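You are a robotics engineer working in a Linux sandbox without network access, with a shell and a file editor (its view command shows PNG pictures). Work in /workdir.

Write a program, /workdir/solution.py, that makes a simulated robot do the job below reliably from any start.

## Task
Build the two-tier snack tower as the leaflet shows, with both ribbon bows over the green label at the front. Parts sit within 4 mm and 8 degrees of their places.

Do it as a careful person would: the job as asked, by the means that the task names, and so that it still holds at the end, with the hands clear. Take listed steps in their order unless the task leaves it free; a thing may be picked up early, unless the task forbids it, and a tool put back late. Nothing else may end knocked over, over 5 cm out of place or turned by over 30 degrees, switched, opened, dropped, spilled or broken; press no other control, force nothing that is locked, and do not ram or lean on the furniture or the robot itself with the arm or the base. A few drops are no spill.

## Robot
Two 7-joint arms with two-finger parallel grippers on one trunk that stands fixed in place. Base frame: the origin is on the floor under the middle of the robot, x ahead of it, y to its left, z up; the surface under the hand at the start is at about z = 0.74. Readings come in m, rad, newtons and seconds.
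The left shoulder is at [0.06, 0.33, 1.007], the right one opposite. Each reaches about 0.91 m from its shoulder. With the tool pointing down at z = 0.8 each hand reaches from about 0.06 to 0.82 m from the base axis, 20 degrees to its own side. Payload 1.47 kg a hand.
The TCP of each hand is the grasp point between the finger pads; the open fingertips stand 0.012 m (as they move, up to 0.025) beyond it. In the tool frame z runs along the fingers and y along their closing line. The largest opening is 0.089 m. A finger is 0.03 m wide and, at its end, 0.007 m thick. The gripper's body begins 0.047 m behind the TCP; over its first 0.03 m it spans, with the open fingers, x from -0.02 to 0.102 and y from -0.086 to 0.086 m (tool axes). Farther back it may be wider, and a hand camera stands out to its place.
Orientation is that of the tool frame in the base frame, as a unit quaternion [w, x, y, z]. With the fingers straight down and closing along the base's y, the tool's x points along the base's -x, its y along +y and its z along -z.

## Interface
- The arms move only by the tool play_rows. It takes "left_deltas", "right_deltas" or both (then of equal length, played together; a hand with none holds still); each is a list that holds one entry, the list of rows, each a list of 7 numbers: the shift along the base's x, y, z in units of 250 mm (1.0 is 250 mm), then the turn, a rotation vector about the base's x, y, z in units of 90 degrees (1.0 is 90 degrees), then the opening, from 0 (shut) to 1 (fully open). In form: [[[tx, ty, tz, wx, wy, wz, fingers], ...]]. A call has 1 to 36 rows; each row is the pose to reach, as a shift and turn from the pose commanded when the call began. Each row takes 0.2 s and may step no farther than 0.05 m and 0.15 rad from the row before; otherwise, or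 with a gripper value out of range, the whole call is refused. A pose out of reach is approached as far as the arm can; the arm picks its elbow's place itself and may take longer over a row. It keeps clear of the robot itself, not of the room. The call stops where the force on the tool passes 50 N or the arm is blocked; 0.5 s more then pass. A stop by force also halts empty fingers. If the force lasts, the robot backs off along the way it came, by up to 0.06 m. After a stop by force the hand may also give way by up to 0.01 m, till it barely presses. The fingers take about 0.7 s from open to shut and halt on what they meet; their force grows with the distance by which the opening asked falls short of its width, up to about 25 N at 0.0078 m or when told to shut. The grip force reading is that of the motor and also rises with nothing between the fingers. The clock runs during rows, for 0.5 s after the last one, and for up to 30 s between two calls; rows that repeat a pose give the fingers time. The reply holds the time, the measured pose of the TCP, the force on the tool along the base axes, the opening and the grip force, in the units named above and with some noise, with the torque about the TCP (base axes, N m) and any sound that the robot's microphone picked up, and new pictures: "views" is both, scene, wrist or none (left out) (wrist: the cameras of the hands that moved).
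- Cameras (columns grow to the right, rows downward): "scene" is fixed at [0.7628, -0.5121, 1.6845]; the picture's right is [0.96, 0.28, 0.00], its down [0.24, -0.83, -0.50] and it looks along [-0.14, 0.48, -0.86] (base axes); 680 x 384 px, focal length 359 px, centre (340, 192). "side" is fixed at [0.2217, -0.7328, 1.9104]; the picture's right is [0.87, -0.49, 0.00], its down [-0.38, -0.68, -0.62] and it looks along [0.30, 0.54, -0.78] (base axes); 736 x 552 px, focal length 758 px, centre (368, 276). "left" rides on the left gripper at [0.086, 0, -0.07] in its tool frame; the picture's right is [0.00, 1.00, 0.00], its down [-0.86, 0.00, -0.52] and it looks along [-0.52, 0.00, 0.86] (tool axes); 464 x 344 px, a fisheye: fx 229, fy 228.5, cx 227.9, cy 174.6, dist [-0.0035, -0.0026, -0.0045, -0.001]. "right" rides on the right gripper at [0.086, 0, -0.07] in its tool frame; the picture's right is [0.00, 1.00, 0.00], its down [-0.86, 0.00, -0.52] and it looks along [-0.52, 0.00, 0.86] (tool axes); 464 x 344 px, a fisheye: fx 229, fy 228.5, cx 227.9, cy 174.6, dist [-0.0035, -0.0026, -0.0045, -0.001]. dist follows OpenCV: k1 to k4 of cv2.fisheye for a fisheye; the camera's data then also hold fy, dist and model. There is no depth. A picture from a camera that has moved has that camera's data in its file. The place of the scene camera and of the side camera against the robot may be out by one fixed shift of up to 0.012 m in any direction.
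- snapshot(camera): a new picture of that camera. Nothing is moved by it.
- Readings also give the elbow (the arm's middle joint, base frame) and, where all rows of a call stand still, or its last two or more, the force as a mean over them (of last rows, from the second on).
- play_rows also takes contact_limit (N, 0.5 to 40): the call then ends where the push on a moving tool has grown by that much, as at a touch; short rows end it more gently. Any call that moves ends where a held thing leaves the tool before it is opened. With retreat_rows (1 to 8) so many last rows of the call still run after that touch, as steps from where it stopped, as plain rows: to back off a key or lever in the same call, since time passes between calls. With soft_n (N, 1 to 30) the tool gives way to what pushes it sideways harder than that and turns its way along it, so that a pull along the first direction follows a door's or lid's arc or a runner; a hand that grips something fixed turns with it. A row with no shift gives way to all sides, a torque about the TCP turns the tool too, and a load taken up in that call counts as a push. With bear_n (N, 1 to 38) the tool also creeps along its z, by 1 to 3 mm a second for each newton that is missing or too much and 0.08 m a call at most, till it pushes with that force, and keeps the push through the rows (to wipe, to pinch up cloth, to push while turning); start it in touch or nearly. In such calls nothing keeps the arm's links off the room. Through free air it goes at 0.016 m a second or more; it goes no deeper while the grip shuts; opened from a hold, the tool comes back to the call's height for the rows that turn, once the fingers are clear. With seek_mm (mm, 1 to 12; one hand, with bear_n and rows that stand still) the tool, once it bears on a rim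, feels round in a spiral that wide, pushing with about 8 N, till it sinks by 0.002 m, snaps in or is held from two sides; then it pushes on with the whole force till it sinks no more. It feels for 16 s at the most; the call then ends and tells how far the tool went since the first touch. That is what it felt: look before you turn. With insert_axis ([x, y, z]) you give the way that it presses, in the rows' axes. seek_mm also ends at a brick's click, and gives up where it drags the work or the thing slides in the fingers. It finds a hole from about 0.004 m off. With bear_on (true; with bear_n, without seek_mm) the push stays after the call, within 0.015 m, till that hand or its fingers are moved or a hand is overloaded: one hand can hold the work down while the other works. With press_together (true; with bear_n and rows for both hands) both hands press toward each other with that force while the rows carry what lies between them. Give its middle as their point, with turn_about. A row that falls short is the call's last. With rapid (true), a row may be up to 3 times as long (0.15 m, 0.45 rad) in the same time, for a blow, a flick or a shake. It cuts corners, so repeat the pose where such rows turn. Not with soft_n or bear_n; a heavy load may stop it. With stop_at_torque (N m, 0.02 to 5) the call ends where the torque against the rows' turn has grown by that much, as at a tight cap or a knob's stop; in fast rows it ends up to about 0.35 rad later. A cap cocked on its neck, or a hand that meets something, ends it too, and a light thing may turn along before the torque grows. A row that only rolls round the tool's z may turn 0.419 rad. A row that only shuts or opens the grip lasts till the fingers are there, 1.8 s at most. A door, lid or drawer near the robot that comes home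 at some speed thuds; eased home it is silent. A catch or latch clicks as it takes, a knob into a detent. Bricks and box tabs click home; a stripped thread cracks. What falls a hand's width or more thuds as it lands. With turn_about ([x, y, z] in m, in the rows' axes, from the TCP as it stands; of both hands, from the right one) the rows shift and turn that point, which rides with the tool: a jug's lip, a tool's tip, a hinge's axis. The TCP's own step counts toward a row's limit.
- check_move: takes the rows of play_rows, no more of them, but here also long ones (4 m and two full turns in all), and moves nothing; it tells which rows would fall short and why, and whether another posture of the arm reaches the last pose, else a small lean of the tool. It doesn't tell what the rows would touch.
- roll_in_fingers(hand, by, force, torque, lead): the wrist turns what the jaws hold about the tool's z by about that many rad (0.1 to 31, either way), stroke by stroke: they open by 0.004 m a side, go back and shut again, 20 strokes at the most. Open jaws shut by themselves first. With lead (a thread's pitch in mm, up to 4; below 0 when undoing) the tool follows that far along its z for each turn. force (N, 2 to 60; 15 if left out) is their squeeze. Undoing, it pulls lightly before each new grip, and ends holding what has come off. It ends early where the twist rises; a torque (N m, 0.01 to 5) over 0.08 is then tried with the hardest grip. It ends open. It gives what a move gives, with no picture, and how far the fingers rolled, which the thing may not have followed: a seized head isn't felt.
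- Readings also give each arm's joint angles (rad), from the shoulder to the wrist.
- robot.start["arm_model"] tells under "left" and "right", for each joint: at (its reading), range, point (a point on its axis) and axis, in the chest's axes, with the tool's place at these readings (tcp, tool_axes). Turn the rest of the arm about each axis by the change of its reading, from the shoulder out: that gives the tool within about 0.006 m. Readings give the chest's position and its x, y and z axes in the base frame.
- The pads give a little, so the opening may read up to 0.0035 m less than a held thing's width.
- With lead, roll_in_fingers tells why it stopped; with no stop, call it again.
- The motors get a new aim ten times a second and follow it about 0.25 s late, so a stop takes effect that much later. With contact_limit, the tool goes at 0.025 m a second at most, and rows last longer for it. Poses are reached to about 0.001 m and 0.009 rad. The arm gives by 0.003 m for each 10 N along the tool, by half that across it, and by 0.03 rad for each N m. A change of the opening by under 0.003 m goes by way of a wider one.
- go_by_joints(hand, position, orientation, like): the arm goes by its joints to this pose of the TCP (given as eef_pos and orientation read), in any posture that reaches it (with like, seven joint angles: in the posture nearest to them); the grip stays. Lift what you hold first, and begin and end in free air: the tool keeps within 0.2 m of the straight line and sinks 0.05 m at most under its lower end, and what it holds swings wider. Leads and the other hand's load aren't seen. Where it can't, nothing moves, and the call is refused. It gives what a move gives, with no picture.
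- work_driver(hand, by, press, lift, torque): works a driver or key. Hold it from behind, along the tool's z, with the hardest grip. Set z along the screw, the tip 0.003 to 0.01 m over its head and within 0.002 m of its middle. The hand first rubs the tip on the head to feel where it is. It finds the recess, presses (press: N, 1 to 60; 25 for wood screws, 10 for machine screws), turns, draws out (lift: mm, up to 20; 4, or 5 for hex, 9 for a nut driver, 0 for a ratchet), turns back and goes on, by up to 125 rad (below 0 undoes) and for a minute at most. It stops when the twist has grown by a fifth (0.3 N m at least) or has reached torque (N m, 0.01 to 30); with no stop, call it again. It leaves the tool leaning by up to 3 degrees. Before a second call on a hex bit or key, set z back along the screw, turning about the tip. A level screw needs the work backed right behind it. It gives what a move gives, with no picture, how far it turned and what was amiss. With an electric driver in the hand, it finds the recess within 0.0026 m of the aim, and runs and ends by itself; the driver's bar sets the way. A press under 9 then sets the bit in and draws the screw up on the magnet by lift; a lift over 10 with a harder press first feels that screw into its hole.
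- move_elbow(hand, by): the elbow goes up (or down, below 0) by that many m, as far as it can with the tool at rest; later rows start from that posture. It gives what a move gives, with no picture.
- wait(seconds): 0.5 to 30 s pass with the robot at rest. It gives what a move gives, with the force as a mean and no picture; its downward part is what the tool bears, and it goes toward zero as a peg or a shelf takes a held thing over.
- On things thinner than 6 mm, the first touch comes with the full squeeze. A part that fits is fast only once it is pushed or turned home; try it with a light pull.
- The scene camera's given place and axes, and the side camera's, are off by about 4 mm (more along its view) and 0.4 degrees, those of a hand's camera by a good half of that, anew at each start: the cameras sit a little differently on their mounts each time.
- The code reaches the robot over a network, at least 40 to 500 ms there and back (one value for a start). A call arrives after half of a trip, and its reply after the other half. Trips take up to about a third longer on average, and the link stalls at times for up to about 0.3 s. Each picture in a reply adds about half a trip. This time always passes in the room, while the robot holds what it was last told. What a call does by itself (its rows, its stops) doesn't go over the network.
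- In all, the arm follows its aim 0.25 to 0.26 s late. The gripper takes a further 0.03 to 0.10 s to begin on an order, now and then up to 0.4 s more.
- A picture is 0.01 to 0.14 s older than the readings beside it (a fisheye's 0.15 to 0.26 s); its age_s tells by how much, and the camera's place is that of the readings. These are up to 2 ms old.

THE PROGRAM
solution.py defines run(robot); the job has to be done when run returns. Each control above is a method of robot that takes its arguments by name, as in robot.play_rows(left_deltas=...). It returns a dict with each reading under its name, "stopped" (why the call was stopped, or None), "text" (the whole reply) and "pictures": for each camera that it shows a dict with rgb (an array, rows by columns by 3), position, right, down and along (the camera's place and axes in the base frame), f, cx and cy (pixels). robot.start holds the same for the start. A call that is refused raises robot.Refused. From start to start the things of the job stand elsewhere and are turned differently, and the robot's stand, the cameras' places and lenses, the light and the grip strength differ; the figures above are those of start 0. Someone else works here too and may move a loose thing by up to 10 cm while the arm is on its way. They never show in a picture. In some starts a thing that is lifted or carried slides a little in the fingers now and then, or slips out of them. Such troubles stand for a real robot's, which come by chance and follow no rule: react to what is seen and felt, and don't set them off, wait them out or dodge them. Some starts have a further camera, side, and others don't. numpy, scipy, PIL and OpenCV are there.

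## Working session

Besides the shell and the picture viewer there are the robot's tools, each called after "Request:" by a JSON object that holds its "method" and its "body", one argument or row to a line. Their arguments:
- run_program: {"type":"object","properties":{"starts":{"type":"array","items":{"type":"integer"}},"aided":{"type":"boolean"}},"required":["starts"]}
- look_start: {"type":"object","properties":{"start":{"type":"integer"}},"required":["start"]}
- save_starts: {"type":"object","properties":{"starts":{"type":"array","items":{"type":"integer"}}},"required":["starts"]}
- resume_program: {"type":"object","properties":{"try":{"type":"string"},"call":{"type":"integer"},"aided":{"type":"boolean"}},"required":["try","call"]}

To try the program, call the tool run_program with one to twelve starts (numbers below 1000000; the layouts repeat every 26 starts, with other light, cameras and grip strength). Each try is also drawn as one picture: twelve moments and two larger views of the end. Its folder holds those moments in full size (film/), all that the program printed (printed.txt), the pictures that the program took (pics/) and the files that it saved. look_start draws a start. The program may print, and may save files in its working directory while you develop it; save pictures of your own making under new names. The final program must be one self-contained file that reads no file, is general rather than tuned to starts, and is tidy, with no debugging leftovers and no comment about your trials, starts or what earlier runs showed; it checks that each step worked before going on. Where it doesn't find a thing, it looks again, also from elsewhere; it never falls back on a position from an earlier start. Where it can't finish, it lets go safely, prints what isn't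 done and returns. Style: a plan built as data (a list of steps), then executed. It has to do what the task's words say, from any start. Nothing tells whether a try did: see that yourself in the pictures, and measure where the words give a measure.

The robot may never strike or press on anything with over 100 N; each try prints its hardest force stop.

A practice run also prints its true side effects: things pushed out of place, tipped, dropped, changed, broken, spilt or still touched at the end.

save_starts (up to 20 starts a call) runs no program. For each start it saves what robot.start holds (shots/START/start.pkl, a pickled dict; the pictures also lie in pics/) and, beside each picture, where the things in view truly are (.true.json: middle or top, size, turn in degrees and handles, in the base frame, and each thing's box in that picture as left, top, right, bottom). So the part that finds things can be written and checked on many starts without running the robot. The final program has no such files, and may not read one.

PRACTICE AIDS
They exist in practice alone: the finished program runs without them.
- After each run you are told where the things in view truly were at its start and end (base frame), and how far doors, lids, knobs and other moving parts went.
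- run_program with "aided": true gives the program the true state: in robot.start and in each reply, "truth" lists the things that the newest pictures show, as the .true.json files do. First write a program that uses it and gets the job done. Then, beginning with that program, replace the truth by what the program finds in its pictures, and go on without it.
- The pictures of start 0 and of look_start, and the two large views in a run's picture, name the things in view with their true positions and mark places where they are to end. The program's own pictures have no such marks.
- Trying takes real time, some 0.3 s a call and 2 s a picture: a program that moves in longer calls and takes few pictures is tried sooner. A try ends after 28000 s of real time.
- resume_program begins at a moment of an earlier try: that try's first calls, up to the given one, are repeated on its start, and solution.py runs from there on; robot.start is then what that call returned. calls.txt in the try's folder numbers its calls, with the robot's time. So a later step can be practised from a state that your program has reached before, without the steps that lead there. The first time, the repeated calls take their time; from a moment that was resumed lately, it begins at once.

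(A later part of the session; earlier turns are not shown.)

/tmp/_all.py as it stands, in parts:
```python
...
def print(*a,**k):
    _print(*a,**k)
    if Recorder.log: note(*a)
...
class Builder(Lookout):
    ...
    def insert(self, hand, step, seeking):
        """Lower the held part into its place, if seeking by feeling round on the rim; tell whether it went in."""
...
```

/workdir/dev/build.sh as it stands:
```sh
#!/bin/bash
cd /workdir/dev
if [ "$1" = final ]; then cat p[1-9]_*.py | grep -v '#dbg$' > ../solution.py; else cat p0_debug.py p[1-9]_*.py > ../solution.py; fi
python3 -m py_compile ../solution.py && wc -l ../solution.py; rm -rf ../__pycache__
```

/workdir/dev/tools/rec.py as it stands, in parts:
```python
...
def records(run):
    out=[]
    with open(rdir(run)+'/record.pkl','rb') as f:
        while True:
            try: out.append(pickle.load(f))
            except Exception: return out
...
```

Request:
{"method": "run_program", "body": {
  "starts": [26,27,28,38,41,43,46,47],
  "aided": true
}}

```text
start 26: the program ran to its end; ended at 1233 s after 664 calls; force stops 0; side effects: none; picture: runs/030_start26/film.png
truly, at the start (base frame, m): tower base middle [0.564, 0.008, 0.765], turned -90.0 degrees; pandan wafer pack middle [0.772, 0.279, 0.795], turned -174.0 degrees; chocolate wafer pack middle [0.459, 0.226, 0.795], turned -43.0 degrees; pandan wafer pack middle [0.539, 0.165, 0.795], turned -174.0 degrees; chocolate wafer pack middle [0.729, 0.337, 0.795], turned -131.0 degrees; pandan wafer pack middle [0.75, -0.05, 0.795], turned -63.0 degrees; chocolate wafer pack middle [0.601, 0.326, 0.795], turned 176.0 degrees; pandan wafer pack middle [0.488, 0.314, 0.795], turned 128.0 degrees; chocolate wafer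 pack middle [0.844, 0.249, 0.786], turned 34.0 degrees; toffee bar middle [0.571, 0.268, 0.784], turned 11.0 degrees; toffee bar middle [0.41, 0.42, 0.775], turned -76.0 degrees; toffee bar middle [0.334, 0.076, 0.775], turned 148.0 degrees; toffee bar middle [0.665, 0.161, 0.784], turned 156.0 degrees; card column middle [0.504, -0.159, 0.796], turned 47.0 degrees; upper tier middle [0.69, -0.2, 0.799], turned -90.0 degrees; large ribbon hoop middle [0.581, -0.34, 0.762], turned -90.0 degrees
truly, at the end (base frame, m): tower base middle [0.564, 0.008, 0.765], turned -90.0 degrees; pandan wafer pack middle [0.564, 0.074, 0.809], turned 180.0 degrees; chocolate wafer pack middle [0.517, -0.038, 0.809], turned 135.0 degrees; pandan wafer pack middle [0.631, 0.009, 0.809], turned 90.0 degrees; chocolate wafer pack middle [0.611, -0.039, 0.809], turned 45.0 degrees; pandan wafer pack middle [0.498, 0.008, 0.809], turned -90.0 degrees; chocolate wafer pack middle [0.611, 0.055, 0.809], turned 134.0 degrees; pandan wafer pack middle [0.564, -0.058, 0.809], turned 179.0 degrees; chocolate wafer pack middle [0.517, 0.054, 0.809], turned 45.0 degrees; toffee bar middle [0.565, 0.044, 0.9], turned 179.0 degrees; toffee bar middle [0.601, 0.008, 0.9], turned -91.0 degrees; toffee bar middle [0.528, 0.008, 0.9], turned -91.0 degrees; toffee bar middle [0.565, -0.028, 0.9], turned 179.0 degrees; card column middle [0.564, 0.008, 0.81], turned 180.0 degrees; upper tier middle [0.565, 0.008, 0.897], turned 89.0 degrees; large ribbon hoop middle [0.556, 0.011, 0.794], turned -91.0 degrees
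Trouble, put a green pack at the back of the base: the green pack slipped out of the fingers.
Trouble, set the upper tier on the column: the upper tier slipped out of the fingers.
Trouble, put a toffee bar at the back of the upper tier: the toffee bar slipped out of the fingers.
Trouble, put a toffee bar at the back of the upper tier: the toffee bar slipped out of the fingers.
Trouble, put the crescent in the post: the crescent topper slipped out of the fingers.
Trouble, put the crescent in the post: no grip on the crescent topper was found.
The tower is built.

start 27: the program ran to its end; ended at 895 s after 535 calls; force stops 1, the hardest at 62 N; side effects: none; picture: runs/030_start27/film.png
truly, at the start (base frame, m): tower base middle [0.663, 0.056, 0.765], turned 178.0 degrees; pandan wafer pack middle [0.8, 0.368, 0.786], turned 56.0 degrees; chocolate wafer pack middle [0.681, 0.351, 0.795], turned 39.0 degrees; pandan wafer pack middle [0.482, 0.516, 0.786], turned -61.0 degrees; chocolate wafer pack middle [0.576, 0.414, 0.795], turned -31.0 degrees; pandan wafer pack middle [0.457, 0.411, 0.795], turned 116.0 degrees; chocolate wafer pack middle [0.617, 0.2, 0.795], turned 15.0 degrees; pandan wafer pack middle [0.739, 0.359, 0.795], turned 27.0 degrees; chocolate wafer pack middle [0.719, 0.502, 0.786], turned -38.0 degrees; toffee bar middle [0.467, 0.359, 0.784], turned -130.0 degrees; toffee bar middle [0.505, 0.42, 0.784], turned -55.0 degrees; toffee bar middle [0.503, 0.117, 0.784], turned 22.0 degrees; toffee bar middle [0.478, 0.048, 0.784], turned -57.0 degrees; card column middle [0.498, -0.122, 0.796], turned 28.0 degrees; upper tier middle [0.69, -0.15, 0.799], turned -90.0 degrees; large ribbon hoop middle [0.581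, -0.29, 0.762], turned -90.0 degrees
truly, at the end (base frame, m): tower base middle [0.626, 0.034, 0.765], turned -90.0 degrees; pandan wafer pack middle [0.56, 0.035, 0.809], turned -90.0 degrees; chocolate wafer pack middle [0.579, -0.012, 0.809], turned -45.0 degrees; pandan wafer pack middle [0.627, -0.031, 0.809], turned 0.0 degrees; chocolate wafer pack middle [0.673, 0.081, 0.809], turned 135.0 degrees; pandan wafer pack middle [0.626, 0.1, 0.809], turned -180.0 degrees; chocolate wafer pack middle [0.673, -0.011, 0.809], turned -134.0 degrees; pandan wafer pack middle [0.692, 0.035, 0.809], turned -91.0 degrees; chocolate wafer pack middle [0.579, 0.081, 0.809], turned 45.0 degrees; toffee bar middle [0.589, 0.036, 0.9], turned 87.0 degrees; toffee bar middle [0.628, 0.071, 0.9], turned 177.0 degrees; toffee bar middle [0.662, 0.032, 0.9], turned 87.0 degrees; toffee bar middle [0.625, -0.001, 0.9], turned -3.0 degrees; upper tier middle [0.626, 0.034, 0.897], turned -93.0 degrees; large ribbon hoop middle [0.614, 0.034, 0.794], turned -91.0 degrees; small ribbon hoop middle [0.617, 0.036, 0.892], turned -93.0 degrees
Trouble, put a green pack at the left of the base: the green pack slipped out of the fingers.
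Trouble, lower the large hoop round the packs: the large hoop slipped out of the fingers.
Trouble, put a toffee bar at the front of the upper tier: the toffee bar slipped out of the fingers.
Trouble, put a toffee bar at the front of the upper tier: the toffee bar slipped out of the fingers.
Trouble, put the crescent in the post: the crescent topper slipped out of the fingers.
Trouble, put the crescent in the post: the crescent topper is not where it was.
Trouble, put the crescent in the post: the crescent topper looks different from close by.
The tower is built.

start 28: the program ran to its end; ended at 999 s after 610 calls; force stops 0; side effects: none; picture: runs/030_start28/film.png
truly, at the start (base frame, m): tower base middle [0.595, -0.16, 0.765], turned -90.0 degrees; pandan wafer pack middle [0.77, 0.096, 0.795], turned 133.0 degrees; chocolate wafer pack middle [0.597, 0.111, 0.795], turned -95.0 degrees; pandan wafer pack middle [0.569, 0.012, 0.795], turned 64.0 degrees; chocolate wafer pack middle [0.746, 0.198, 0.795], turned -50.0 degrees; pandan wafer pack middle [0.691, 0.322, 0.786], turned 18.0 degrees; chocolate wafer pack middle [0.63, 0.316, 0.786], turned -108.0 degrees; pandan wafer pack middle [0.388, -0.01, 0.759], turned -11.0 degrees; chocolate wafer pack middle [0.634, 0.217, 0.795], turned 110.0 degrees; toffee bar middle [0.491, 0.217, 0.784], turned -98.0 degrees; toffee bar middle [0.76, 0.316, 0.775], turned 53.0 degrees; toffee bar middle [0.748, -0.139, 0.784], turned -23.0 degrees; toffee bar middle [0.773, 0.151, 0.784], turned 4.0 degrees; card column middle [0.469, -0.335, 0.796], turned 88.0 degrees; upper tier middle [0.69, -0.35, 0.799], turned -90.0 degrees; large ribbon hoop middle [0.581, -0.49, 0.762],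 turned -90.0 degrees
truly, at the end (base frame, m): tower base middle [0.595, -0.16, 0.765], turned -90.0 degrees; pandan wafer pack middle [0.595, -0.226, 0.809], turned 0.0 degrees; chocolate wafer pack middle [0.643, -0.206, 0.809], turned -135.0 degrees; pandan wafer pack middle [0.661, -0.16, 0.809], turned 90.0 degrees; chocolate wafer pack middle [0.549, -0.207, 0.809], turned -45.0 degrees; pandan wafer pack middle [0.595, -0.094, 0.809], turned -180.0 degrees; chocolate wafer pack middle [0.548, -0.113, 0.809], turned -135.0 degrees; pandan wafer pack middle [0.529, -0.16, 0.809], turned -90.0 degrees; chocolate wafer pack middle [0.642, -0.114, 0.809], turned -45.0 degrees; toffee bar middle [0.632, -0.159, 0.9], turned -90.0 degrees; toffee bar middle [0.559, -0.158, 0.9], turned 89.0 degrees; toffee bar middle [0.596, -0.194, 0.9], turned 0.0 degrees; toffee bar middle [0.596, -0.123, 0.9], turned 0.0 degrees; card column middle [0.595, -0.159, 0.81], turned 90.0 degrees; upper tier middle [0.596, -0.159, 0.897], turned -90.0 degrees; large ribbon hoop middle [0.586, -0.159, 0.794], turned -91.0 degrees
Trouble, lower the large hoop round the packs: the fingers met something at the large hoop.
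Trouble, lower the large hoop round the packs: the large hoop slipped out of the fingers.
Trouble, set the upper tier on the column: the upper tier slipped out of the fingers.
Trouble, put a toffee bar at the left of the upper tier: the toffee bar slipped out of the fingers.
Trouble, lower the small hoop round the bars: the small hoop slipped out of the fingers.
The tower is built.

start 38: the program ran to its end; ended at 949 s after 557 calls; force stops 0; side effects: none; picture: runs/030_start38/film.png
truly, at the start (base frame, m): tower base middle [0.636, 0.036, 0.765], turned 178.0 degrees; pandan wafer pack middle [0.597, 0.215, 0.795], turned -137.0 degrees; chocolate wafer pack middle [0.5, 0.424, 0.795], turned -43.0 degrees; pandan wafer pack middle [0.836, 0.288, 0.786], turned 22.0 degrees; chocolate wafer pack middle [0.68, 0.209, 0.795], turned -97.0 degrees; pandan wafer pack middle [0.679, 0.554, 0.786], turned 122.0 degrees; chocolate wafer pack middle [0.738, 0.508, 0.786], turned -67.0 degrees; pandan wafer pack middle [0.596, 0.368, 0.795], turned 98.0 degrees; chocolate wafer pack middle [0.746, 0.209, 0.795], turned 83.0 degrees; toffee bar middle [0.454, 0.273, 0.784], turned -166.0 degrees; toffee bar middle [0.611, 0.503, 0.775], turned -83.0 degrees; toffee bar middle [0.469, 0.339, 0.784], turned -45.0 degrees; toffee bar middle [0.645, 0.453, 0.784], turned -84.0 degrees; card column middle [0.477, 0.017, 0.796], turned 56.0 degrees; upper tier middle [0.685, -0.154, 0.799], turned -90.0 degrees; large ribbon hoop middle [0.575, -0.294, 0.762], turned -90.0 degrees
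truly, at the end (base frame, m): tower base middle [0.638, 0.035, 0.765], turned -90.0 degrees; pandan wafer pack middle [0.638, -0.03, 0.809], turned -180.0 degrees; chocolate wafer pack middle [0.685, -0.012, 0.809], turned -135.0 degrees; pandan wafer pack middle [0.572, 0.036, 0.809], turned 90.0 degrees; chocolate wafer pack middle [0.685, 0.082, 0.809], turned 135.0 degrees; pandan wafer pack middle [0.637, 0.101, 0.809], turned 180.0 degrees; chocolate wafer pack middle [0.591, 0.083, 0.809], turned -135.0 degrees; pandan wafer pack middle [0.704, 0.035, 0.809], turned 90.0 degrees; chocolate wafer pack middle [0.591, -0.011, 0.809], turned -45.0 degrees; toffee bar middle [0.675, 0.037, 0.9], turned 91.0 degrees; toffee bar middle [0.602, 0.036, 0.9], turned 91.0 degrees; toffee bar middle [0.639, 0.0, 0.9], turned 0.0 degrees; toffee bar middle [0.638, 0.071, 0.9], turned 180.0 degrees; card column middle [0.638, 0.036, 0.81], turned 90.0 degrees; upper tier middle [0.638, 0.036, 0.897], turned -179.0 degrees; large ribbon hoop middle [0.631, 0.036, 0.794], turned -90.0 degrees
Trouble, lower the large hoop round the packs: the large hoop slipped out of the fingers.
Trouble, set the upper tier on the column: the upper tier slipped out of the fingers.
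Trouble, put the crescent in the post: the crescent topper slipped out of the fingers.
The tower is built.

start 41: the program ran to its end; ended at 1474 s after 560 calls; force stops 0; side effects: none; picture: runs/030_start41/film.png
truly, at the start (base frame, m): tower base middle [0.595, 0.14, 0.765], turned -90.0 degrees; pandan wafer pack middle [0.549, 0.394, 0.795], turned 163.0 degrees; chocolate wafer pack middle [0.737, 0.444, 0.795], turned 83.0 degrees; pandan wafer pack middle [0.505, 0.318, 0.795], turned -97.0 degrees; chocolate wafer pack middle [0.688, 0.292, 0.795], turned 162.0 degrees; pandan wafer pack middle [0.604, 0.654, 0.786], turned -130.0 degrees; chocolate wafer pack middle [0.513, 0.485, 0.795], turned -36.0 degrees; pandan wafer pack middle [0.466, 0.408, 0.795], turned 88.0 degrees; chocolate wafer pack middle [0.709, 0.353, 0.795], turned 52.0 degrees; toffee bar middle [0.463, 0.224, 0.784], turned -97.0 degrees; toffee bar middle [0.461, 0.624, 0.748], turned -169.0 degrees; toffee bar middle [0.822, 0.457, 0.775], turned 123.0 degrees; toffee bar middle [0.642, 0.441, 0.784], turned -106.0 degrees; card column middle [0.385, 0.046, 0.76], turned -113.0 degrees; upper tier middle [0.69, -0.05, 0.799], turned -90.0 degrees; large ribbon hoop middle [0.58, -0.19, 0.762], turned -90.0 degrees
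truly, at the end (base frame, m): tower base middle [0.589, 0.135, 0.765], turned -91.0 degrees; pandan wafer pack middle [0.524, 0.136, 0.809], turned -91.0 degrees; chocolate wafer pack middle [0.637, 0.18, 0.809], turned 134.0 degrees; pandan wafer pack middle [0.589, 0.069, 0.809], turned -1.0 degrees; chocolate wafer pack middle [0.542, 0.089, 0.809], turned -45.0 degrees; pandan wafer pack middle [0.656, 0.135, 0.809], turned -91.0 degrees; chocolate wafer pack middle [0.635, 0.087, 0.809], turned -136.0 degrees; pandan wafer pack middle [0.591, 0.2, 0.809], turned -1.0 degrees; chocolate wafer pack middle [0.543, 0.182, 0.809], turned 44.0 degrees; toffee bar middle [0.463, 0.224, 0.784], turned -97.0 degrees; toffee bar middle [0.461, 0.624, 0.748], turned -169.0 degrees; toffee bar middle [0.822, 0.457, 0.775], turned 123.0 degrees; toffee bar middle [0.642, 0.441, 0.784], turned -107.0 degrees; card column middle [0.589, 0.134, 0.81], turned 89.0 degrees; upper tier middle [0.463, -0.009, 0.782], turned -42.0 degrees; large ribbon hoop middle [0.582, 0.138, 0.794], turned -90.0 degrees
Trouble, put a green pack at the back of the base: the green pack slipped out of the fingers.
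Trouble, put a green pack at the back of the base: the brown pack is not where it was.
Trouble, put a green pack at the left of the base: the brown pack is not where it was.
Trouble, put a green pack at the left of the base: the brown pack is not where it was.
Trouble, put a brown pack at the back right of the base: the brown pack is not where it was.
Trouble, put a brown pack at the back left of the base: the brown pack is not where it was.
Trouble, put a brown pack at the back left of the base: the brown pack looks different from close by.
Trouble, put a brown pack at the front right of the base: the brown pack is not where it was.
Trouble, put a brown pack at the front left of the base: the brown pack looks different from close by.
Trouble, set the upper tier on the column: the upper tier slipped out of the fingers.
Trouble, set the upper tier on the column: no grip on the upper tier was found.
Trouble, set the upper tier on the column: no grip on the upper tier was found.
Trouble, set the upper tier on the column: no grip on the upper tier was found.
Trouble, set the upper tier on the column: no grip on the upper tier was found.
Trouble, set the upper tier on the column: no grip on the upper tier was found.
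Trouble, set the upper tier on the column: no grip on the upper tier was found.
Trouble, set the upper tier on the column: no grip on the upper tier was found.
Trouble, set the upper tier on the column: no grip on the upper tier was found.
Trouble, set the upper tier on the column: no grip on the upper tier was found.
Trouble, set the upper tier on the column: no grip on the upper tier was found.
Trouble, set the upper tier on the column: no grip on the upper tier was found.
Trouble, set the upper tier on the column: no grip on the upper tier was found.
Trouble, set the upper tier on the column: no grip on the upper tier was found.
Not done: set the upper tier on the column.
Not done: put a toffee bar at the back of the upper tier.
Not done: put a toffee bar at the right of the upper tier.
Not done: put a toffee bar at the left of the upper tier.
Not done: put a toffee bar at the front of the upper tier.
Not done: lower the small hoop round the bars.
Not done: put the crescent in the post.
Not done: check the whole tower.

start 43: the program ran to its end; ended at 921 s after 497 calls; force stops 0; side effects: none; picture: runs/030_start43/film.png
truly, at the start (base frame, m): tower base middle [0.645, 0.04, 0.765], turned -90.0 degrees; pandan wafer pack middle [0.558, 0.411, 0.795], turned 123.0 degrees; chocolate wafer pack middle [0.649, 0.318, 0.795], turned -69.0 degrees; pandan wafer pack middle [0.447, 0.093, 0.751], turned -94.0 degrees; chocolate wafer pack middle [0.613, 0.41, 0.795], turned 85.0 degrees; pandan wafer pack middle [0.872, 0.344, 0.786], turned -19.0 degrees; chocolate wafer pack middle [0.788, 0.524, 0.786], turned -137.0 degrees; pandan wafer pack middle [0.548, 0.234, 0.795], turned -42.0 degrees; chocolate wafer pack middle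 [0.702, 0.395, 0.795], turned -176.0 degrees; toffee bar middle [0.74, 0.177, 0.784], turned 147.0 degrees; toffee bar middle [0.644, 0.506, 0.775], turned 145.0 degrees; toffee bar middle [0.773, 0.233, 0.784], turned 42.0 degrees; toffee bar middle [0.701, 0.519, 0.775], turned 132.0 degrees; card column middle [0.542, -0.117, 0.796], turned 171.0 degrees; upper tier middle [0.74, -0.15, 0.799], turned -90.0 degrees; large ribbon hoop middle [0.631, -0.29, 0.762], turned -90.0 degrees
truly, at the end (base frame, m): tower base middle [0.645, 0.04, 0.765], turned -90.0 degrees; pandan wafer pack middle [0.646, -0.026, 0.809], turned -180.0 degrees; chocolate wafer pack middle [0.692, -0.006, 0.809], turned -134.0 degrees; pandan wafer pack middle [0.579, 0.04, 0.809], turned -90.0 degrees; chocolate wafer pack middle [0.599, -0.006, 0.809], turned -45.0 degrees; pandan wafer pack middle [0.645, 0.107, 0.809], turned 0.0 degrees; chocolate wafer pack middle [0.598, 0.088, 0.809], turned -135.0 degrees; pandan wafer pack middle [0.71, 0.04, 0.809], turned -90.0 degrees; chocolate wafer pack middle [0.691, 0.087, 0.809], turned 135.0 degrees; toffee bar middle [0.644, 0.076, 0.9], turned 0.0 degrees; toffee bar middle [0.644, 0.004, 0.9], turned 180.0 degrees; toffee bar middle [0.608, 0.039, 0.9], turned 90.0 degrees; toffee bar middle [0.68, 0.04, 0.9], turned 90.0 degrees; card column middle [0.645, 0.04, 0.81], turned -180.0 degrees; upper tier middle [0.644, 0.04, 0.897], turned -90.0 degrees; large ribbon hoop middle [0.636, 0.039, 0.794], turned -90.0 degrees
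Trouble, put a green pack at the back of the base: the green pack slipped out of the fingers.
Trouble, lower the large hoop round the packs: the large hoop slipped out of the fingers.
Trouble, lower the small hoop round the bars: the small hoop slipped out of the fingers.
Trouble, put the crescent in the post: the crescent topper slipped out of the fingers.
Trouble, put the crescent in the post: the crescent topper is not where it was.
Trouble, put the crescent in the post: the crescent topper looks different from close by.
The tower is built.

start 46: the program ran to its end; ended at 1794 s after 725 calls; force stops 0; side effects: none; picture: runs/030_start46/film.png
truly, at the start (base frame, m): tower base middle [0.595, -0.06, 0.765], turned -90.0 degrees; pandan wafer pack middle [0.506, 0.437, 0.786], turned 15.0 degrees; chocolate wafer pack middle [0.532, 0.158, 0.795], turned 121.0 degrees; pandan wafer pack middle [0.706, 0.292, 0.795], turned -57.0 degrees; chocolate wafer pack middle [0.799, 0.216, 0.786], turned 1.0 degrees; pandan wafer pack middle [0.765, 0.276, 0.795], turned -74.0 degrees; chocolate wafer pack middle [0.798, 0.409, 0.786], turned -15.0 degrees; pandan wafer pack middle [0.653, 0.351, 0.795], turned -55.0 degrees; chocolate wafer pack middle [0.641, 0.418, 0.786], turned -83.0 degrees; toffee bar middle [0.562, 0.206, 0.784], turned 24.0 degrees; toffee bar middle [0.491, 0.325, 0.784], turned 89.0 degrees; toffee bar middle [0.41, -0.105, 0.748], turned -92.0 degrees; toffee bar middle [0.515, 0.215, 0.784], turned -135.0 degrees; card column middle [0.38, -0.186, 0.76], turned 1.0 degrees; upper tier middle [0.69, -0.25, 0.799], turned -90.0 degrees; large ribbon hoop middle [0.581, -0.39, 0.762], turned -90.0 degrees
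truly, at the end (base frame, m): tower base middle [0.595, -0.059, 0.765], turned -90.0 degrees; pandan wafer pack middle [0.595, -0.126, 0.809], turned 180.0 degrees; chocolate wafer pack middle [0.642, -0.105, 0.809], turned 45.0 degrees; pandan wafer pack middle [0.662, -0.059, 0.809], turned -90.0 degrees; chocolate wafer pack middle [0.643, -0.013, 0.809], turned -45.0 degrees; pandan wafer pack middle [0.53, -0.059, 0.809], turned -90.0 degrees; chocolate wafer pack middle [0.548, -0.107, 0.809], turned -45.0 degrees; pandan wafer pack middle [0.596, 0.006, 0.809], turned 180.0 degrees; chocolate wafer pack middle [0.549, -0.012, 0.809], turned 45.0 degrees; toffee bar middle [0.562, 0.206, 0.784], turned 24.0 degrees; toffee bar middle [0.491, 0.325, 0.784], turned 89.0 degrees; toffee bar middle [0.41, -0.105, 0.748], turned -92.0 degrees; toffee bar middle [0.515, 0.215, 0.784], turned -135.0 degrees; card column middle [0.592, -0.059, 0.812], turned -180.0 degrees; upper tier middle [0.363, 0.08, 0.79], turned 17.0 degrees; large ribbon hoop middle [0.587, -0.059, 0.794], turned -90.0 degrees
Trouble, put a green pack at the back of the base: the green pack slipped out of the fingers.
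Trouble, put a brown pack at the back left of the base: the brown pack slipped out of the fingers.
Trouble, lower the large hoop round the packs: the large hoop slipped out of the fingers.
Trouble, set the upper tier on the column: the upper tier slipped out of the fingers.
Trouble, set the upper tier on the column: no grip on the upper tier was found.
Trouble, set the upper tier on the column: the upper tier cannot be gripped as planned.
Trouble, set the upper tier on the column: the upper tier looks different from close by.
Trouble, set the upper tier on the column: no grip on the upper tier was found.
Trouble, set the upper tier on the column: the upper tier looks different from close by.
Trouble, set the upper tier on the column: the upper tier looks different from close by.
Trouble, set the upper tier on the column: the upper tier cannot be gripped as planned.
Trouble, set the upper tier on the column: no grip on the upper tier was found.
Trouble, set the upper tier on the column: the card column is not where it was.
Not done: set the upper tier on the column.
Not done: put a toffee bar at the back of the upper tier.
Not done: put a toffee bar at the right of the upper tier.
Not done: put a toffee bar at the left of the upper tier.
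Not done: put a toffee bar at the front of the upper tier.
Not done: lower the small hoop round the bars.
Not done: put the crescent in the post.
Not done: check the whole tower.

start 47: the program crashed; ended at 2148 s after 1050 calls; force stops 0; side effects: none; picture: runs/030_start47/film.png
truly, at the start (base frame, m): tower base middle [0.595, 0.04, 0.765], turned -90.0 degrees; pandan wafer pack middle [0.461, 0.374, 0.795], turned -131.0 degrees; chocolate wafer pack middle [0.733, 0.079, 0.795], turned 114.0 degrees; pandan wafer pack middle [0.74, 0.293, 0.795], turned 115.0 degrees; chocolate wafer pack middle [0.491, 0.215, 0.795], turned 76.0 degrees; pandan wafer pack middle [0.562, 0.33, 0.795], turned 57.0 degrees; chocolate wafer pack middle [0.785, 0.522, 0.786], turned -124.0 degrees; pandan wafer pack middle [0.389, 0.106, 0.759], turned 169.0 degrees; chocolate wafer pack middle [0.503, 0.312, 0.795], turned -78.0 degrees; toffee bar middle [0.821, 0.353, 0.775], turned 51.0 degrees; toffee bar middle [0.703, 0.526, 0.748], turned 1.0 degrees; toffee bar middle [0.65, 0.314, 0.784], turned 74.0 degrees; toffee bar middle [0.668, 0.443, 0.784], turned 90.0 degrees; card column middle [0.752, -0.008, 0.796], turned 81.0 degrees; upper tier middle [0.69, -0.15, 0.799], turned -90.0 degrees; large ribbon hoop middle [0.58, -0.29, 0.762], turned -90.0 degrees
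truly, at the end (base frame, m): tower base middle [0.592, 0.04, 0.765], turned -89.0 degrees; pandan wafer pack middle [0.659, 0.041, 0.809], turned -89.0 degrees; chocolate wafer pack middle [0.544, 0.085, 0.809], turned -134.0 degrees; pandan wafer pack middle [0.593, -0.026, 0.809], turned 1.0 degrees; chocolate wafer pack middle [0.64, -0.006, 0.809], turned 46.0 degrees; pandan wafer pack middle [0.526, 0.04, 0.809], turned -89.0 degrees; chocolate wafer pack middle [0.546, -0.008, 0.809], turned 136.0 degrees; pandan wafer pack middle [0.592, 0.105, 0.809], turned 1.0 degrees; chocolate wafer pack middle [0.639, 0.087, 0.809], turned -44.0 degrees; toffee bar middle [0.591, 0.076, 0.9], turned 1.0 degrees; toffee bar middle [0.556, 0.039, 0.9], turned -89.0 degrees; toffee bar middle [0.629, 0.04, 0.9], turned 91.0 degrees; toffee bar middle [0.594, 0.003, 0.9], turned -179.0 degrees; card column middle [0.593, 0.04, 0.81], turned 91.0 degrees; upper tier middle [0.593, 0.039, 0.897], turned 91.0 degrees; large ribbon hoop middle [0.583, 0.042, 0.794], turned -90.0 degrees
ine 203, in _run_module_as_main
  File "<frozen runpy>", line 88, in _run_code
  File "solution.py", line 2410, in run
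    left = builder.build()
  File "solution.py", line 2391, in build
    if self.attempt(getattr(self, step.action), step):
       ~~~~~~~~~~~~^^^^^^^^^^^^^^^^^^^^^^^^^^^^^^^^^^
  File "solution.py", line 2379, in attempt
    self.refresh(*points)
    ~~~~~~~~~~~~^^^^^^^^^
  File "solution.py", line 2086, in refresh
    self.update(self.sweep(offset, spin))
                ~~~~~~~~~~^^^^^^^^^^^^^^
  File "solution.py", line 2009, in sweep
    for view in self.look_from(hand, np.r_[self.scene.mat[:2, 3] + (x, y) + offset, SURVEY_HEIGHT], yaw + spin, tilt)]
                ~~~~~~~~~~~~~~^^^^^^^^^^^^^^^^^^^^^^^^^^^^^^^^^^^^^^^^^^^^^^^^^^^^^^^^^^^^^^^^^^^^^^^^^^^^^^^^^^^^^^^
  File "solution.py", line 2004, in look_from
    return [self.look(hand)] if self.stand_at(hand, place, yaw, tilt) else []
                                ~~~~~~~~~~~~~^^^^^^^^^^^^^^^^^^^^^^^^
  File "solution.py", line 1998, in stand_at
    self.go(hand, tools[index], joints[index], opening)
    ~~~~~~~^^^^^^^^^^^^^^^^^^^^^^^^^^^^^^^^^^^^^^^^^^^^
  File "solution.py", line 1979, in go
    hand.travel(target, joints, self.airspace(hand))
    ~~~~~~~~~~~^^^^^^^^^^^^^^^^^^^^^^^^^^^^^^^^^^^^^
  File "solution.py", line 1466, in travel
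    if all(self.swing(tool, posture) for tool, posture in way):
       ~~~^^^^^^^^^^^^^^^^^^^^^^^^^^^^^^^^^^^^^^^^^^^^^^^^^^^^
  File "solution.py", line 1466, in <genexpr>
    if all(self.swing(tool, posture) for tool, posture in way):
           ~~~~~~~~~~^^^^^^^^^^^^^^^
  File "solution.py", line 1405, in swing
    reached = self.arrive(tool, self.link.call(
                                ~~~~~~~~~~~~~~^
        "go_by_joints", hand=self.side, position=tool[:3, 3].tolist(),
        ^^^^^^^^^^^^^^^^^^^^^^^^^^^^^^^^^^^^^^^^^^^^^^^^^^^^^^^^^^^^^^
        orientation=orientation.tolist(), like=posture.tolist()))
        ^^^^^^^^^^^^^^^^^^^^^^^^^^^^^^^^^^^^^^^^^^^^^^^^^^^^^^^^
  File "solution.py", line 1260, in call
    self.state = getattr(self.robot, control)(**arguments)
                 ~~~~~~~~~~~~~~~~~~~~~~~~~~~~^^^^^^^^^^^^^
  File "solution.py", line 49, in call
    if SABOTAGE and Recorder.count>1050: raise RuntimeError('too long')
                                         ^^^^^^^^^^^^^^^^^^^^^^^^^^^^^^
RuntimeError: too long
```

```bash
cd /workdir/dev; ./build.sh; grep -B4 -A1 "short.*\(50 N\|passed\|force on the tool [a-z]* [0-9]\)" ../runs/030_start27/notes.txt | cut -c1-170 | head -8; python3 - <<'E'
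import sys; sys.path.insert(0,'/workdir/dev/tools')
from rec import *
R=records('030_start27')
print([(k,x[0],str(x[2].get('stopped'))[:130]) for k,x in enumerate(R) if x[2].get('stopped') and 'as much as was asked' not in str(x[2]['stopped']) and 'left the tool' not in str(x[2]['stopped'])])
E
for s in 41 46; do n=$(grep -n -m1 "upper tier slipped" ../runs/030_start$s/notes.txt | cut -d: -f1); tail -n +$n ../runs/030_start$s/notes.txt | grep "search\|fetch\|set down\|track\|gripped" | head -$((s==41?3:14)) | cut -c1-110; echo; done; grep "DROP\|Trouble\|missing" ../runs/030_start47/notes.txt | cut -c1-110 | sed -n 1,14p
```

```text
2416 ../solution.py
[468] gripped 0.0009 [-0.61  0.1   0.36] 0.282 [ 0.2 -0.2 -0.2]
[471] DROP crescent topper 0 [0.6266 0.0349 1.0045]
[473] short right [-0.0004  0.0007  0.0016] the held thing left the tool [-1.1  0.2  2.7]
[473] Trouble, put the crescent in the post: the crescent topper slipped out of the fingers.
[474] short right [0.04 0.03 0.08] stopped (right hand): the force on the tool passed its limit at 62 N (the readings are fro [0.7 0.2 1.7]
[481] follow upper tier [-0.16 -0.2   0.1 ] 0.07 0.762 214
[(474, 'go_by_joints', 'stopped (right hand): the force on the tool passed its limit at 62 N (the readings are from after the stop); the commanded pose is')]
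[479] search upper tier resting [ 0.4629 -0.0091  0.7814] -0.646 3.19 0.86
[487] search upper tier resting [ 0.4636 -0.0086  0.782 ] -0.642 3.19 0.92
[493] search upper tier resting [ 0.4634 -0.0086  0.7822] -0.641 3.19 0.92

[387] search upper tier resting [ 0.417  -0.1705  0.7819] -0.643 3.13 0.98
[415] search toffee bar resting [ 0.4095 -0.1045  0.748 ] 2.22e-16 2.59 0.88
[422] search upper tier resting [ 0.4195 -0.17    0.7785] -0.559 2.67 0.42
[422] fetch right upper tier [ 0.4195 -0.17    0.7785] slant 63.6 0.026 0.01 10.3
[427] track upper tier [ 1.  -1.1  0. ] 1.09 0.526 95
[427] Trouble, set the upper tier on the column: the upper tier cannot be gripped as planned.
[436] fetch right upper tier [ 0.4201 -0.1703  0.7785] slant 34 0.026 0.01 5.77
[440] track upper tier [-0.92  0.93  0.  ] 0.927 0.4 235
[447] search upper tier resting [ 0.418  -0.1679  0.7796] -0.575 2.7 0.47
[453] search upper tier resting [ 0.4181 -0.1685  0.7797] -0.576 2.69 0.45
[453] fetch right upper tier [ 0.4181 -0.1685  0.7797] slant 35.2 0.026 0.01 6.08
[456] track upper tier [ 1.81 -1.15 -0.77] 1.48 0.373 233
[464] search upper tier resting [ 0.4182 -0.1685  0.78  ] -0.573 2.66 0.43
[464] fetch right upper tier [ 0.4182 -0.1685  0.78  ] slant 34.9 0.026 0.01 5.98

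[67] DROP green pack 0.09 [0.6582 0.1302 0.9243]
[69] Trouble, put a green pack at the back of the base: the green pack slipped out of the fingers.
[323] DROP large hoop 0.025 [0.5919 0.0103 0.883 ]
[325] Trouble, lower the large hoop round the packs: the large hoop slipped out of the fingers.
[361] DROP upper tier 0 [ 0.5202 -0.0106  0.9534]
[363] Trouble, set the upper tier on the column: the upper tier slipped out of the fingers.
[587] DROP crescent topper 0.09 [ 0.6467 -0.0386  0.982 ]
[589] Trouble, put the crescent in the post: the crescent topper slipped out of the fingers.
[604] missing ['crescent topper']
[626] missing ['crescent topper']
[648] Trouble, put the crescent in the post: no grip on the crescent topper was found.
[655] missing ['crescent topper']
[677] missing ['crescent topper']
[699] Trouble, put the crescent in the post: no grip on the crescent topper was found.
```

```bash
cd /workdir; ls dev dev/tools | head -60; wc -l dev/p*; ls runs | tail -12
```

```text
dev:
backup_final_2200.py
base.py
build.sh
camlib.py
env.py
held.pkl
old
old_hand.txt
p0_debug.py
p1_geometry.py
p2_robot.py
p3_view.py
p4_shapes.py
p5_fit.py
p6_scene.py
p7_hand.py
p8_planner.py
p9_builder.py
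tools

dev/tools:
after.sh
collect.py
ed.py
ends.py
exp1.py
exp2.py
fake.py
heldshow.py
heldtest.py
leaf.pkl
moves.py
rec.py
resume.py
runfake.sh
runscene.sh
sab.sh
scan.py
scenetest.py
sheet.py
sum.py
sum.sh
surveytest.py
t1.py
t10.py
t2.py
t3.py
t4.py
t5.py
t9.py
    62 dev/p0_debug.py
   133 dev/p1_geometry.py
   133 dev/p2_robot.py
   147 dev/p3_view.py
   210 dev/p4_shapes.py
   224 dev/p5_fit.py
   334 dev/p6_scene.py
   238 dev/p7_hand.py
   408 dev/p8_planner.py
   527 dev/p9_builder.py
  2416 total
027_start136
027_start137
028_start131
029_start131
030_start26
030_start27
030_start28
030_start38
030_start41
030_start43
030_start46
030_start47
```

```bash
cd /workdir/dev; cat p4_shapes.py
```

```text
# ---------------------------------------------------------------- the parts' shapes

TABLE, MAT_TOP = 0.740, 0.749
MAT_SIZE = np.array([0.32, 0.84])
BASE_TOP, BASE_POCKET_DEPTH, BASE_POCKET_RING = 0.032, 0.018, 0.066
TIER_TOP, TIER_POCKET_DEPTH, TIER_POCKET_RING, TIER_SOCKET_DEPTH, POST_TOP = 0.032, 0.014, 0.036, 0.010, 0.100
PIN_LENGTH, STAND_TOP = 0.028, 0.036
CRESCENT, HOLLOW = np.array([0, 0, 0.040]), np.array([0, -0.0031, 0.0443])
ROUNDING = 0.00022


def circle(radius, count=48, centre=(0, 0), span=(0, 360)):
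    angles = np.radians(np.linspace(*span, count, endpoint=False))
    return radius * np.c_[np.cos(angles), np.sin(angles)] + centre


def oblong(x, y, frame=pose()):
    return apply(frame, np.array([(-x, -y, 0), (x, -y, 0), (x, y, 0), (-x, y, 0)]) / 2)[:, :2]


def level(points, height):
    return np.c_[points, np.full(len(points), height)]


def pieces(outline, pitch):
    """Middles and lengths (as vectors) of short pieces along a closed outline."""
    middles, vectors = [], []
    for a, b in zip(outline, np.roll(outline, -1, 0)):
        count = max(1, round(np.linalg.norm(b - a) / pitch))
        middles += [a + (b - a) * (k + 0.5) / count for k in range(count)]
        vectors += [(b - a) / count] * count
    return np.array(middles), np.array(vectors)


def rim(outline, height, side=1, walled=True):
    """Edge points as rows: place, direction, normals of the two faces, and whether they meet sharply."""
    middles, vectors = pieces(outline, max(0.004, np.ptp(outline, axis=0).max() / 30))
    along = unit(level(vectors, 0))
    face = np.tile(side * Z, (len(along), 1))
    return np.c_[level(middles, height), along, face, np.cross(along, Z) if walled else face, np.ones(len(along))]


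def uprights(outline, bottom, top, pitch=0.005):
    after = np.cross(unit(level(np.roll(outline, -1, 0) - outline, 0)), Z)
    before = np.roll(after, 1, 0)
    sharp = (after * before).sum(1) < 0.5
    count = max(1, round((top - bottom) / pitch))
    return np.vstack([np.c_[level(outline, z), np.tile(Z, (len(outline), 1)), before, after, sharp]
                      for z in bottom + (np.arange(count) + 0.5) * (top - bottom) / count])


def prism_edges(outline, bottom, top):
    return np.vstack([rim(outline, top), rim(outline, bottom, -1), uprights(outline, bottom, top)])


def cap(outline, height, pitch, side=1, holes=()):
    """Patches of a level face as rows: place, and normal times area."""
    low, size = outline.min(0), np.ptp(outline, axis=0)
    counts = np.maximum(1, np.round(size / pitch)).astype(int)
    points = low + (np.indices(counts).reshape(2, -1).T + 0.5) * size / counts
    inside = [[cv2.pointPolygonTest(loop.astype(np.float32), point.tolist(), False) > 0 for point in points]
              for loop in (outline, *holes)]
    points = points[np.array(inside[0]) & ~np.any(inside[1:], 0)]
    return np.c_[level(points, height), np.tile(side * Z * np.prod(size / counts), (len(points), 1))]


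def wall(outline, bottom, top, pitch):
    middles, vectors = pieces(outline, pitch)
    count = max(1, round((top - bottom) / pitch))
    step = (top - bottom) / count
    return np.vstack([np.c_[level(middles, bottom + (k + 0.5) * step), np.cross(level(vectors, 0), Z) * step]
                      for k in range(count)])


def prism_patches(outline, bottom, top, pitch):
    return np.vstack([cap(outline, top, pitch), cap(outline, bottom, pitch, -1), wall(outline, bottom, top, pitch)])


def moved(frame, rows):
    """Edge or patch rows in another frame."""
    out = rows.copy()
    for k in range(0, rows.shape[1] - 2, 3):
        out[:, k:k + 3] = rows[:, k:k + 3] @ frame[:3, :3].T
    out[:, :3] += frame[:3, 3]
    return out


@dataclass(eq=False)
class Shape:
    """A kind of thing. Its frame has the origin in the middle of its foot, z up and its front toward -x.

    `rests` are the poses in which it can stay on a level floor, and `gilt` the golden solids of a white thing.
    """
    name: str
    colours: tuple
    edges: np.ndarray
    patches: np.ndarray
    solids: list
    rests: list = field(default_factory=lambda: [pose()])
    size: tuple = None
    symmetries: list = field(default_factory=lambda: [pose()])
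    gilt: list = None

    def __post_init__(self):
        self.middle = (self.edges[:, :3].min(0) + self.edges[:, :3].max(0)) / 2
        self.radius = np.linalg.norm(self.edges[:, :3] - self.middle, axis=1).max()


def box_shape(name, colour, thick, wide, tall, may_lie=True):
    outline = oblong(thick, wide)
    lying = [shift(z=thick / 2) @ turn(Y, 90), shift(z=wide / 2) @ turn(X, 90)][:may_lie * (1 + (thick != wide))]
    ends = [pose(), shift(z=tall) @ turn(X, 180)][:1 + (thick == wide)]
    edges = prism_edges(oblong(thick - 2 * ROUNDING, wide - 2 * ROUNDING), ROUNDING, tall - ROUNDING)
    return Shape(name, (colour,), edges, prism_patches(outline, 0, tall, wide / 4),
                 [solid(shift(z=tall / 2), (thick / 2, wide / 2, tall / 2))],
                 [pose()] + [rest @ shift(z=-tall / 2) for rest in lying], (thick, wide, tall),
                 [end @ turn(Z, angle) for end in ends for angle in range(0, 360, 90 if thick == wide else 180)])


def pocket(ring, degrees, height):
    """The frame of a pocket, so many degrees round from the front."""
    return turn(Z, degrees) @ shift(-ring, 0, height)


def band(inner, outer, bottom, top):
    """A ring, as a list of solids."""
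    half = (outer - inner) / 2, outer * np.pi / 24, (top - bottom) / 2
    return [solid(pocket((inner + outer) / 2, angle, (bottom + top) / 2), half) for angle in range(0, 360, 15)]


def base_shape():
    holes = [oblong(0.024, 0.040, pocket(BASE_POCKET_RING, a, 0)) for a in range(0, 360, 45)] + [oblong(0.042, 0.042)]
    white = circle(0.0895, 96)
    edges = [rim(hole, BASE_TOP, walled=False) for hole in holes] + [rim(white, BASE_TOP)]
    return Shape("base", (WHITE, YELLOW, PAPER), np.vstack(edges), cap(white, BASE_TOP, 0.009, holes=holes),
                 [drum(0.108, 0, 0.012), drum(0.0895, 0, BASE_TOP)], gilt=band(0.0895, 0.108, 0, 0.012))


def label_shape():
    patches = np.array([np.r_[pocket(0.0895, angle, height)[:3, 3], -1.6e-5 * turn(Z, angle)[:3, 0]]
                        for angle in np.arange(-15, 16, 2.5) for height in (0.018, 0.022, 0.026)])
    return Shape("label", (GREEN,), patches, patches, [])


def tier_shape():
    holes = [oblong(0.018, 0.034, pocket(TIER_POCKET_RING, a, 0)) for a in range(0, 360, 90)]
    white, gold, post = circle(0.058, 64), circle(0.066, 64), circle(0.013, 32)
    edges = [rim(hole, TIER_TOP, walled=False) for hole in holes] + [rim(white, TIER_TOP), rim(post, POST_TOP)]
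    edges += [uprights(post, TIER_TOP + 0.01, POST_TOP), rim(circle(0.0035, 12), POST_TOP, walled=False)]
    edges += [rim(loop, z, -1, walled=False) for loop, z in ((gold, 0.010), (circle(0.048), 0), (oblong(0.0415, 0.0415), 0))]
    patches = [cap(white, TIER_TOP, 0.007, holes=holes + [post]), cap(gold, 0.010, 0.012, -1),
               wall(white[::2], 0.014, TIER_TOP, 0.012), wall(post[::4], TIER_TOP, POST_TOP, 0.012)]
    toppled = [shift(z=0.0665) @ turn(Y, 124) @ turn(Z, roll) for roll in range(0, 90, 30)]
    solids = [drum(0.048, 0, 0.010), drum(0.066, 0.010, 0.014), drum(0.058, 0.010, TIER_TOP), drum(0.013, TIER_TOP, POST_TOP)]
    return Shape("upper tier", (WHITE, YELLOW, PAPER), np.vstack(edges), np.vstack(patches), solids, [pose(), *toppled],
                 symmetries=[turn(Z, angle) for angle in range(0, 360, 90)], gilt=band(0.058, 0.066, 0.010, 0.014) + solids[-1:])


def hoop_shape(name, radius):
    tall, thick = 0.026, 0.003
    outer, inner = circle(radius, 72), circle(radius - thick, 72)[::-1]
    knot = oblong(0.018, 0.014, shift(-radius - 0.009))
    edges = np.vstack([prism_edges(outer, 0, tall), prism_edges(inner, 0, tall), rim(knot, 0.024)])
    crown = np.c_[level(circle(radius - thick / 2, 36), tall), np.tile(Z * thick * radius * np.pi / 18, (36, 1))]
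    patches = np.vstack([wall(outer[::2], 0, tall, 0.012), wall(inner[::2], 0, tall, 0.012), crown,
                         prism_patches(knot, 0.002, 0.024, 0.007)])
    bow = block((-radius - 0.017, -radius), (-0.029, 0.029), (0.002, 0.024))
    return Shape(name, (RED,), edges, patches, band(radius - thick, radius, 0, tall) + [bow], size=(2 * radius, 2 * radius, tall))


def topper_shape():
    centre, hollow, half = CRESCENT[1:], HOLLOW[1:], 0.006
    crescent = np.vstack([circle(0.0258, 26, centre, (173, 440)), circle(0.0227, 24, hollow, (419, 174))])
    neck, pin = circle(0.007, 16), circle(0.00275, 16)
    upright = pose(axes=np.array([Y, Z, X]).T)
    across = uprights(crescent, -half, half, 0.002)
    blade = [rim(crescent, half), rim(crescent, -half, -1), across[np.linalg.norm(across[:, :2] - centre, axis=1) > 0.025]]
    edges = np.vstack([moved(upright, np.vstack(blade)), uprights(neck, 0, 0.012), rim(neck, 0, -1),
                       uprights(pin, 0.004 - PIN_LENGTH, -0.002, 0.003), rim(circle(0.001, 12), -PIN_LENGTH, -1)])
    patches = np.vstack([moved(upright, cap(crescent, side * half, 0.003, side)) for side in (1, -1)]
                        + [moved(upright, wall(crescent[::2], -half, half, 0.007)), wall(neck[::2], 0, 0.014, 0.005),
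                           wall(pin[::4], -PIN_LENGTH, 0, 0.005)])
    solids = [solid(shift(z=centre[1]) @ upright, (0, 0, half), disc=0.0258),
              drum(0.007, 0, 0.014), drum(0.00275, -PIN_LENGTH, 0)]
    rests = [shift(z=STAND_TOP)] + [shift(z=0.0068) @ turn(Y, a) @ shift(z=-0.02) for a in (90, -90)]
    return Shape("crescent topper", (YELLOW,), edges, patches, solids, rests)


def leaflet_shape():
    slope = shift(-0.005, 0, 0.005) @ turn(Y, -60) @ shift(0.153)
    sheet = oblong(0.306, 0.42)
    return Shape("leaflet", (PAPER, WHITE, CARD, BROWN, YELLOW, GREEN, RED), moved(slope, rim(sheet, 0, walled=False)),
                 moved(slope, cap(sheet, 0, 0.025)),
                 [solid(slope @ shift(z=-0.002), (0.153, 0.21, 0.002)), block((0.02, 0.17), (-0.21, 0.21), (0, 0.004)),
                  block((0.135, 0.17), (-0.21, 0.21), (0, 0.25))])


MAT = Shape("mat", (BLUE,), rim(oblong(*MAT_SIZE), MAT_TOP - TABLE), cap(oblong(*MAT_SIZE), MAT_TOP - TABLE, 0.025), [])
LEAFLET, BASE, TIER, TOPPER = leaflet_shape(), base_shape(), tier_shape(), topper_shape()
LABEL = label_shape()
LARGE_HOOP, SMALL_HOOP = hoop_shape("large hoop", 0.0855), hoop_shape("small hoop", 0.052)
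COLUMN = box_shape("card column", CARD, 0.040, 0.040, 0.094)
GREEN_PACK = box_shape("green pack", GREEN, 0.022, 0.038, 0.092)
BROWN_PACK = box_shape("brown pack", BROWN, 0.022, 0.038, 0.092)
TOFFEE = box_shape("toffee bar", YELLOW, 0.016, 0.032, 0.070)
STAND = box_shape("topper's stand", CARD, 0.036, 0.056, STAND_TOP, may_lie=False)
SNACKS, HOOPS = (GREEN_PACK, BROWN_PACK, TOFFEE), (LARGE_HOOP, SMALL_HOOP)
BOXES = (COLUMN, *SNACKS)
```

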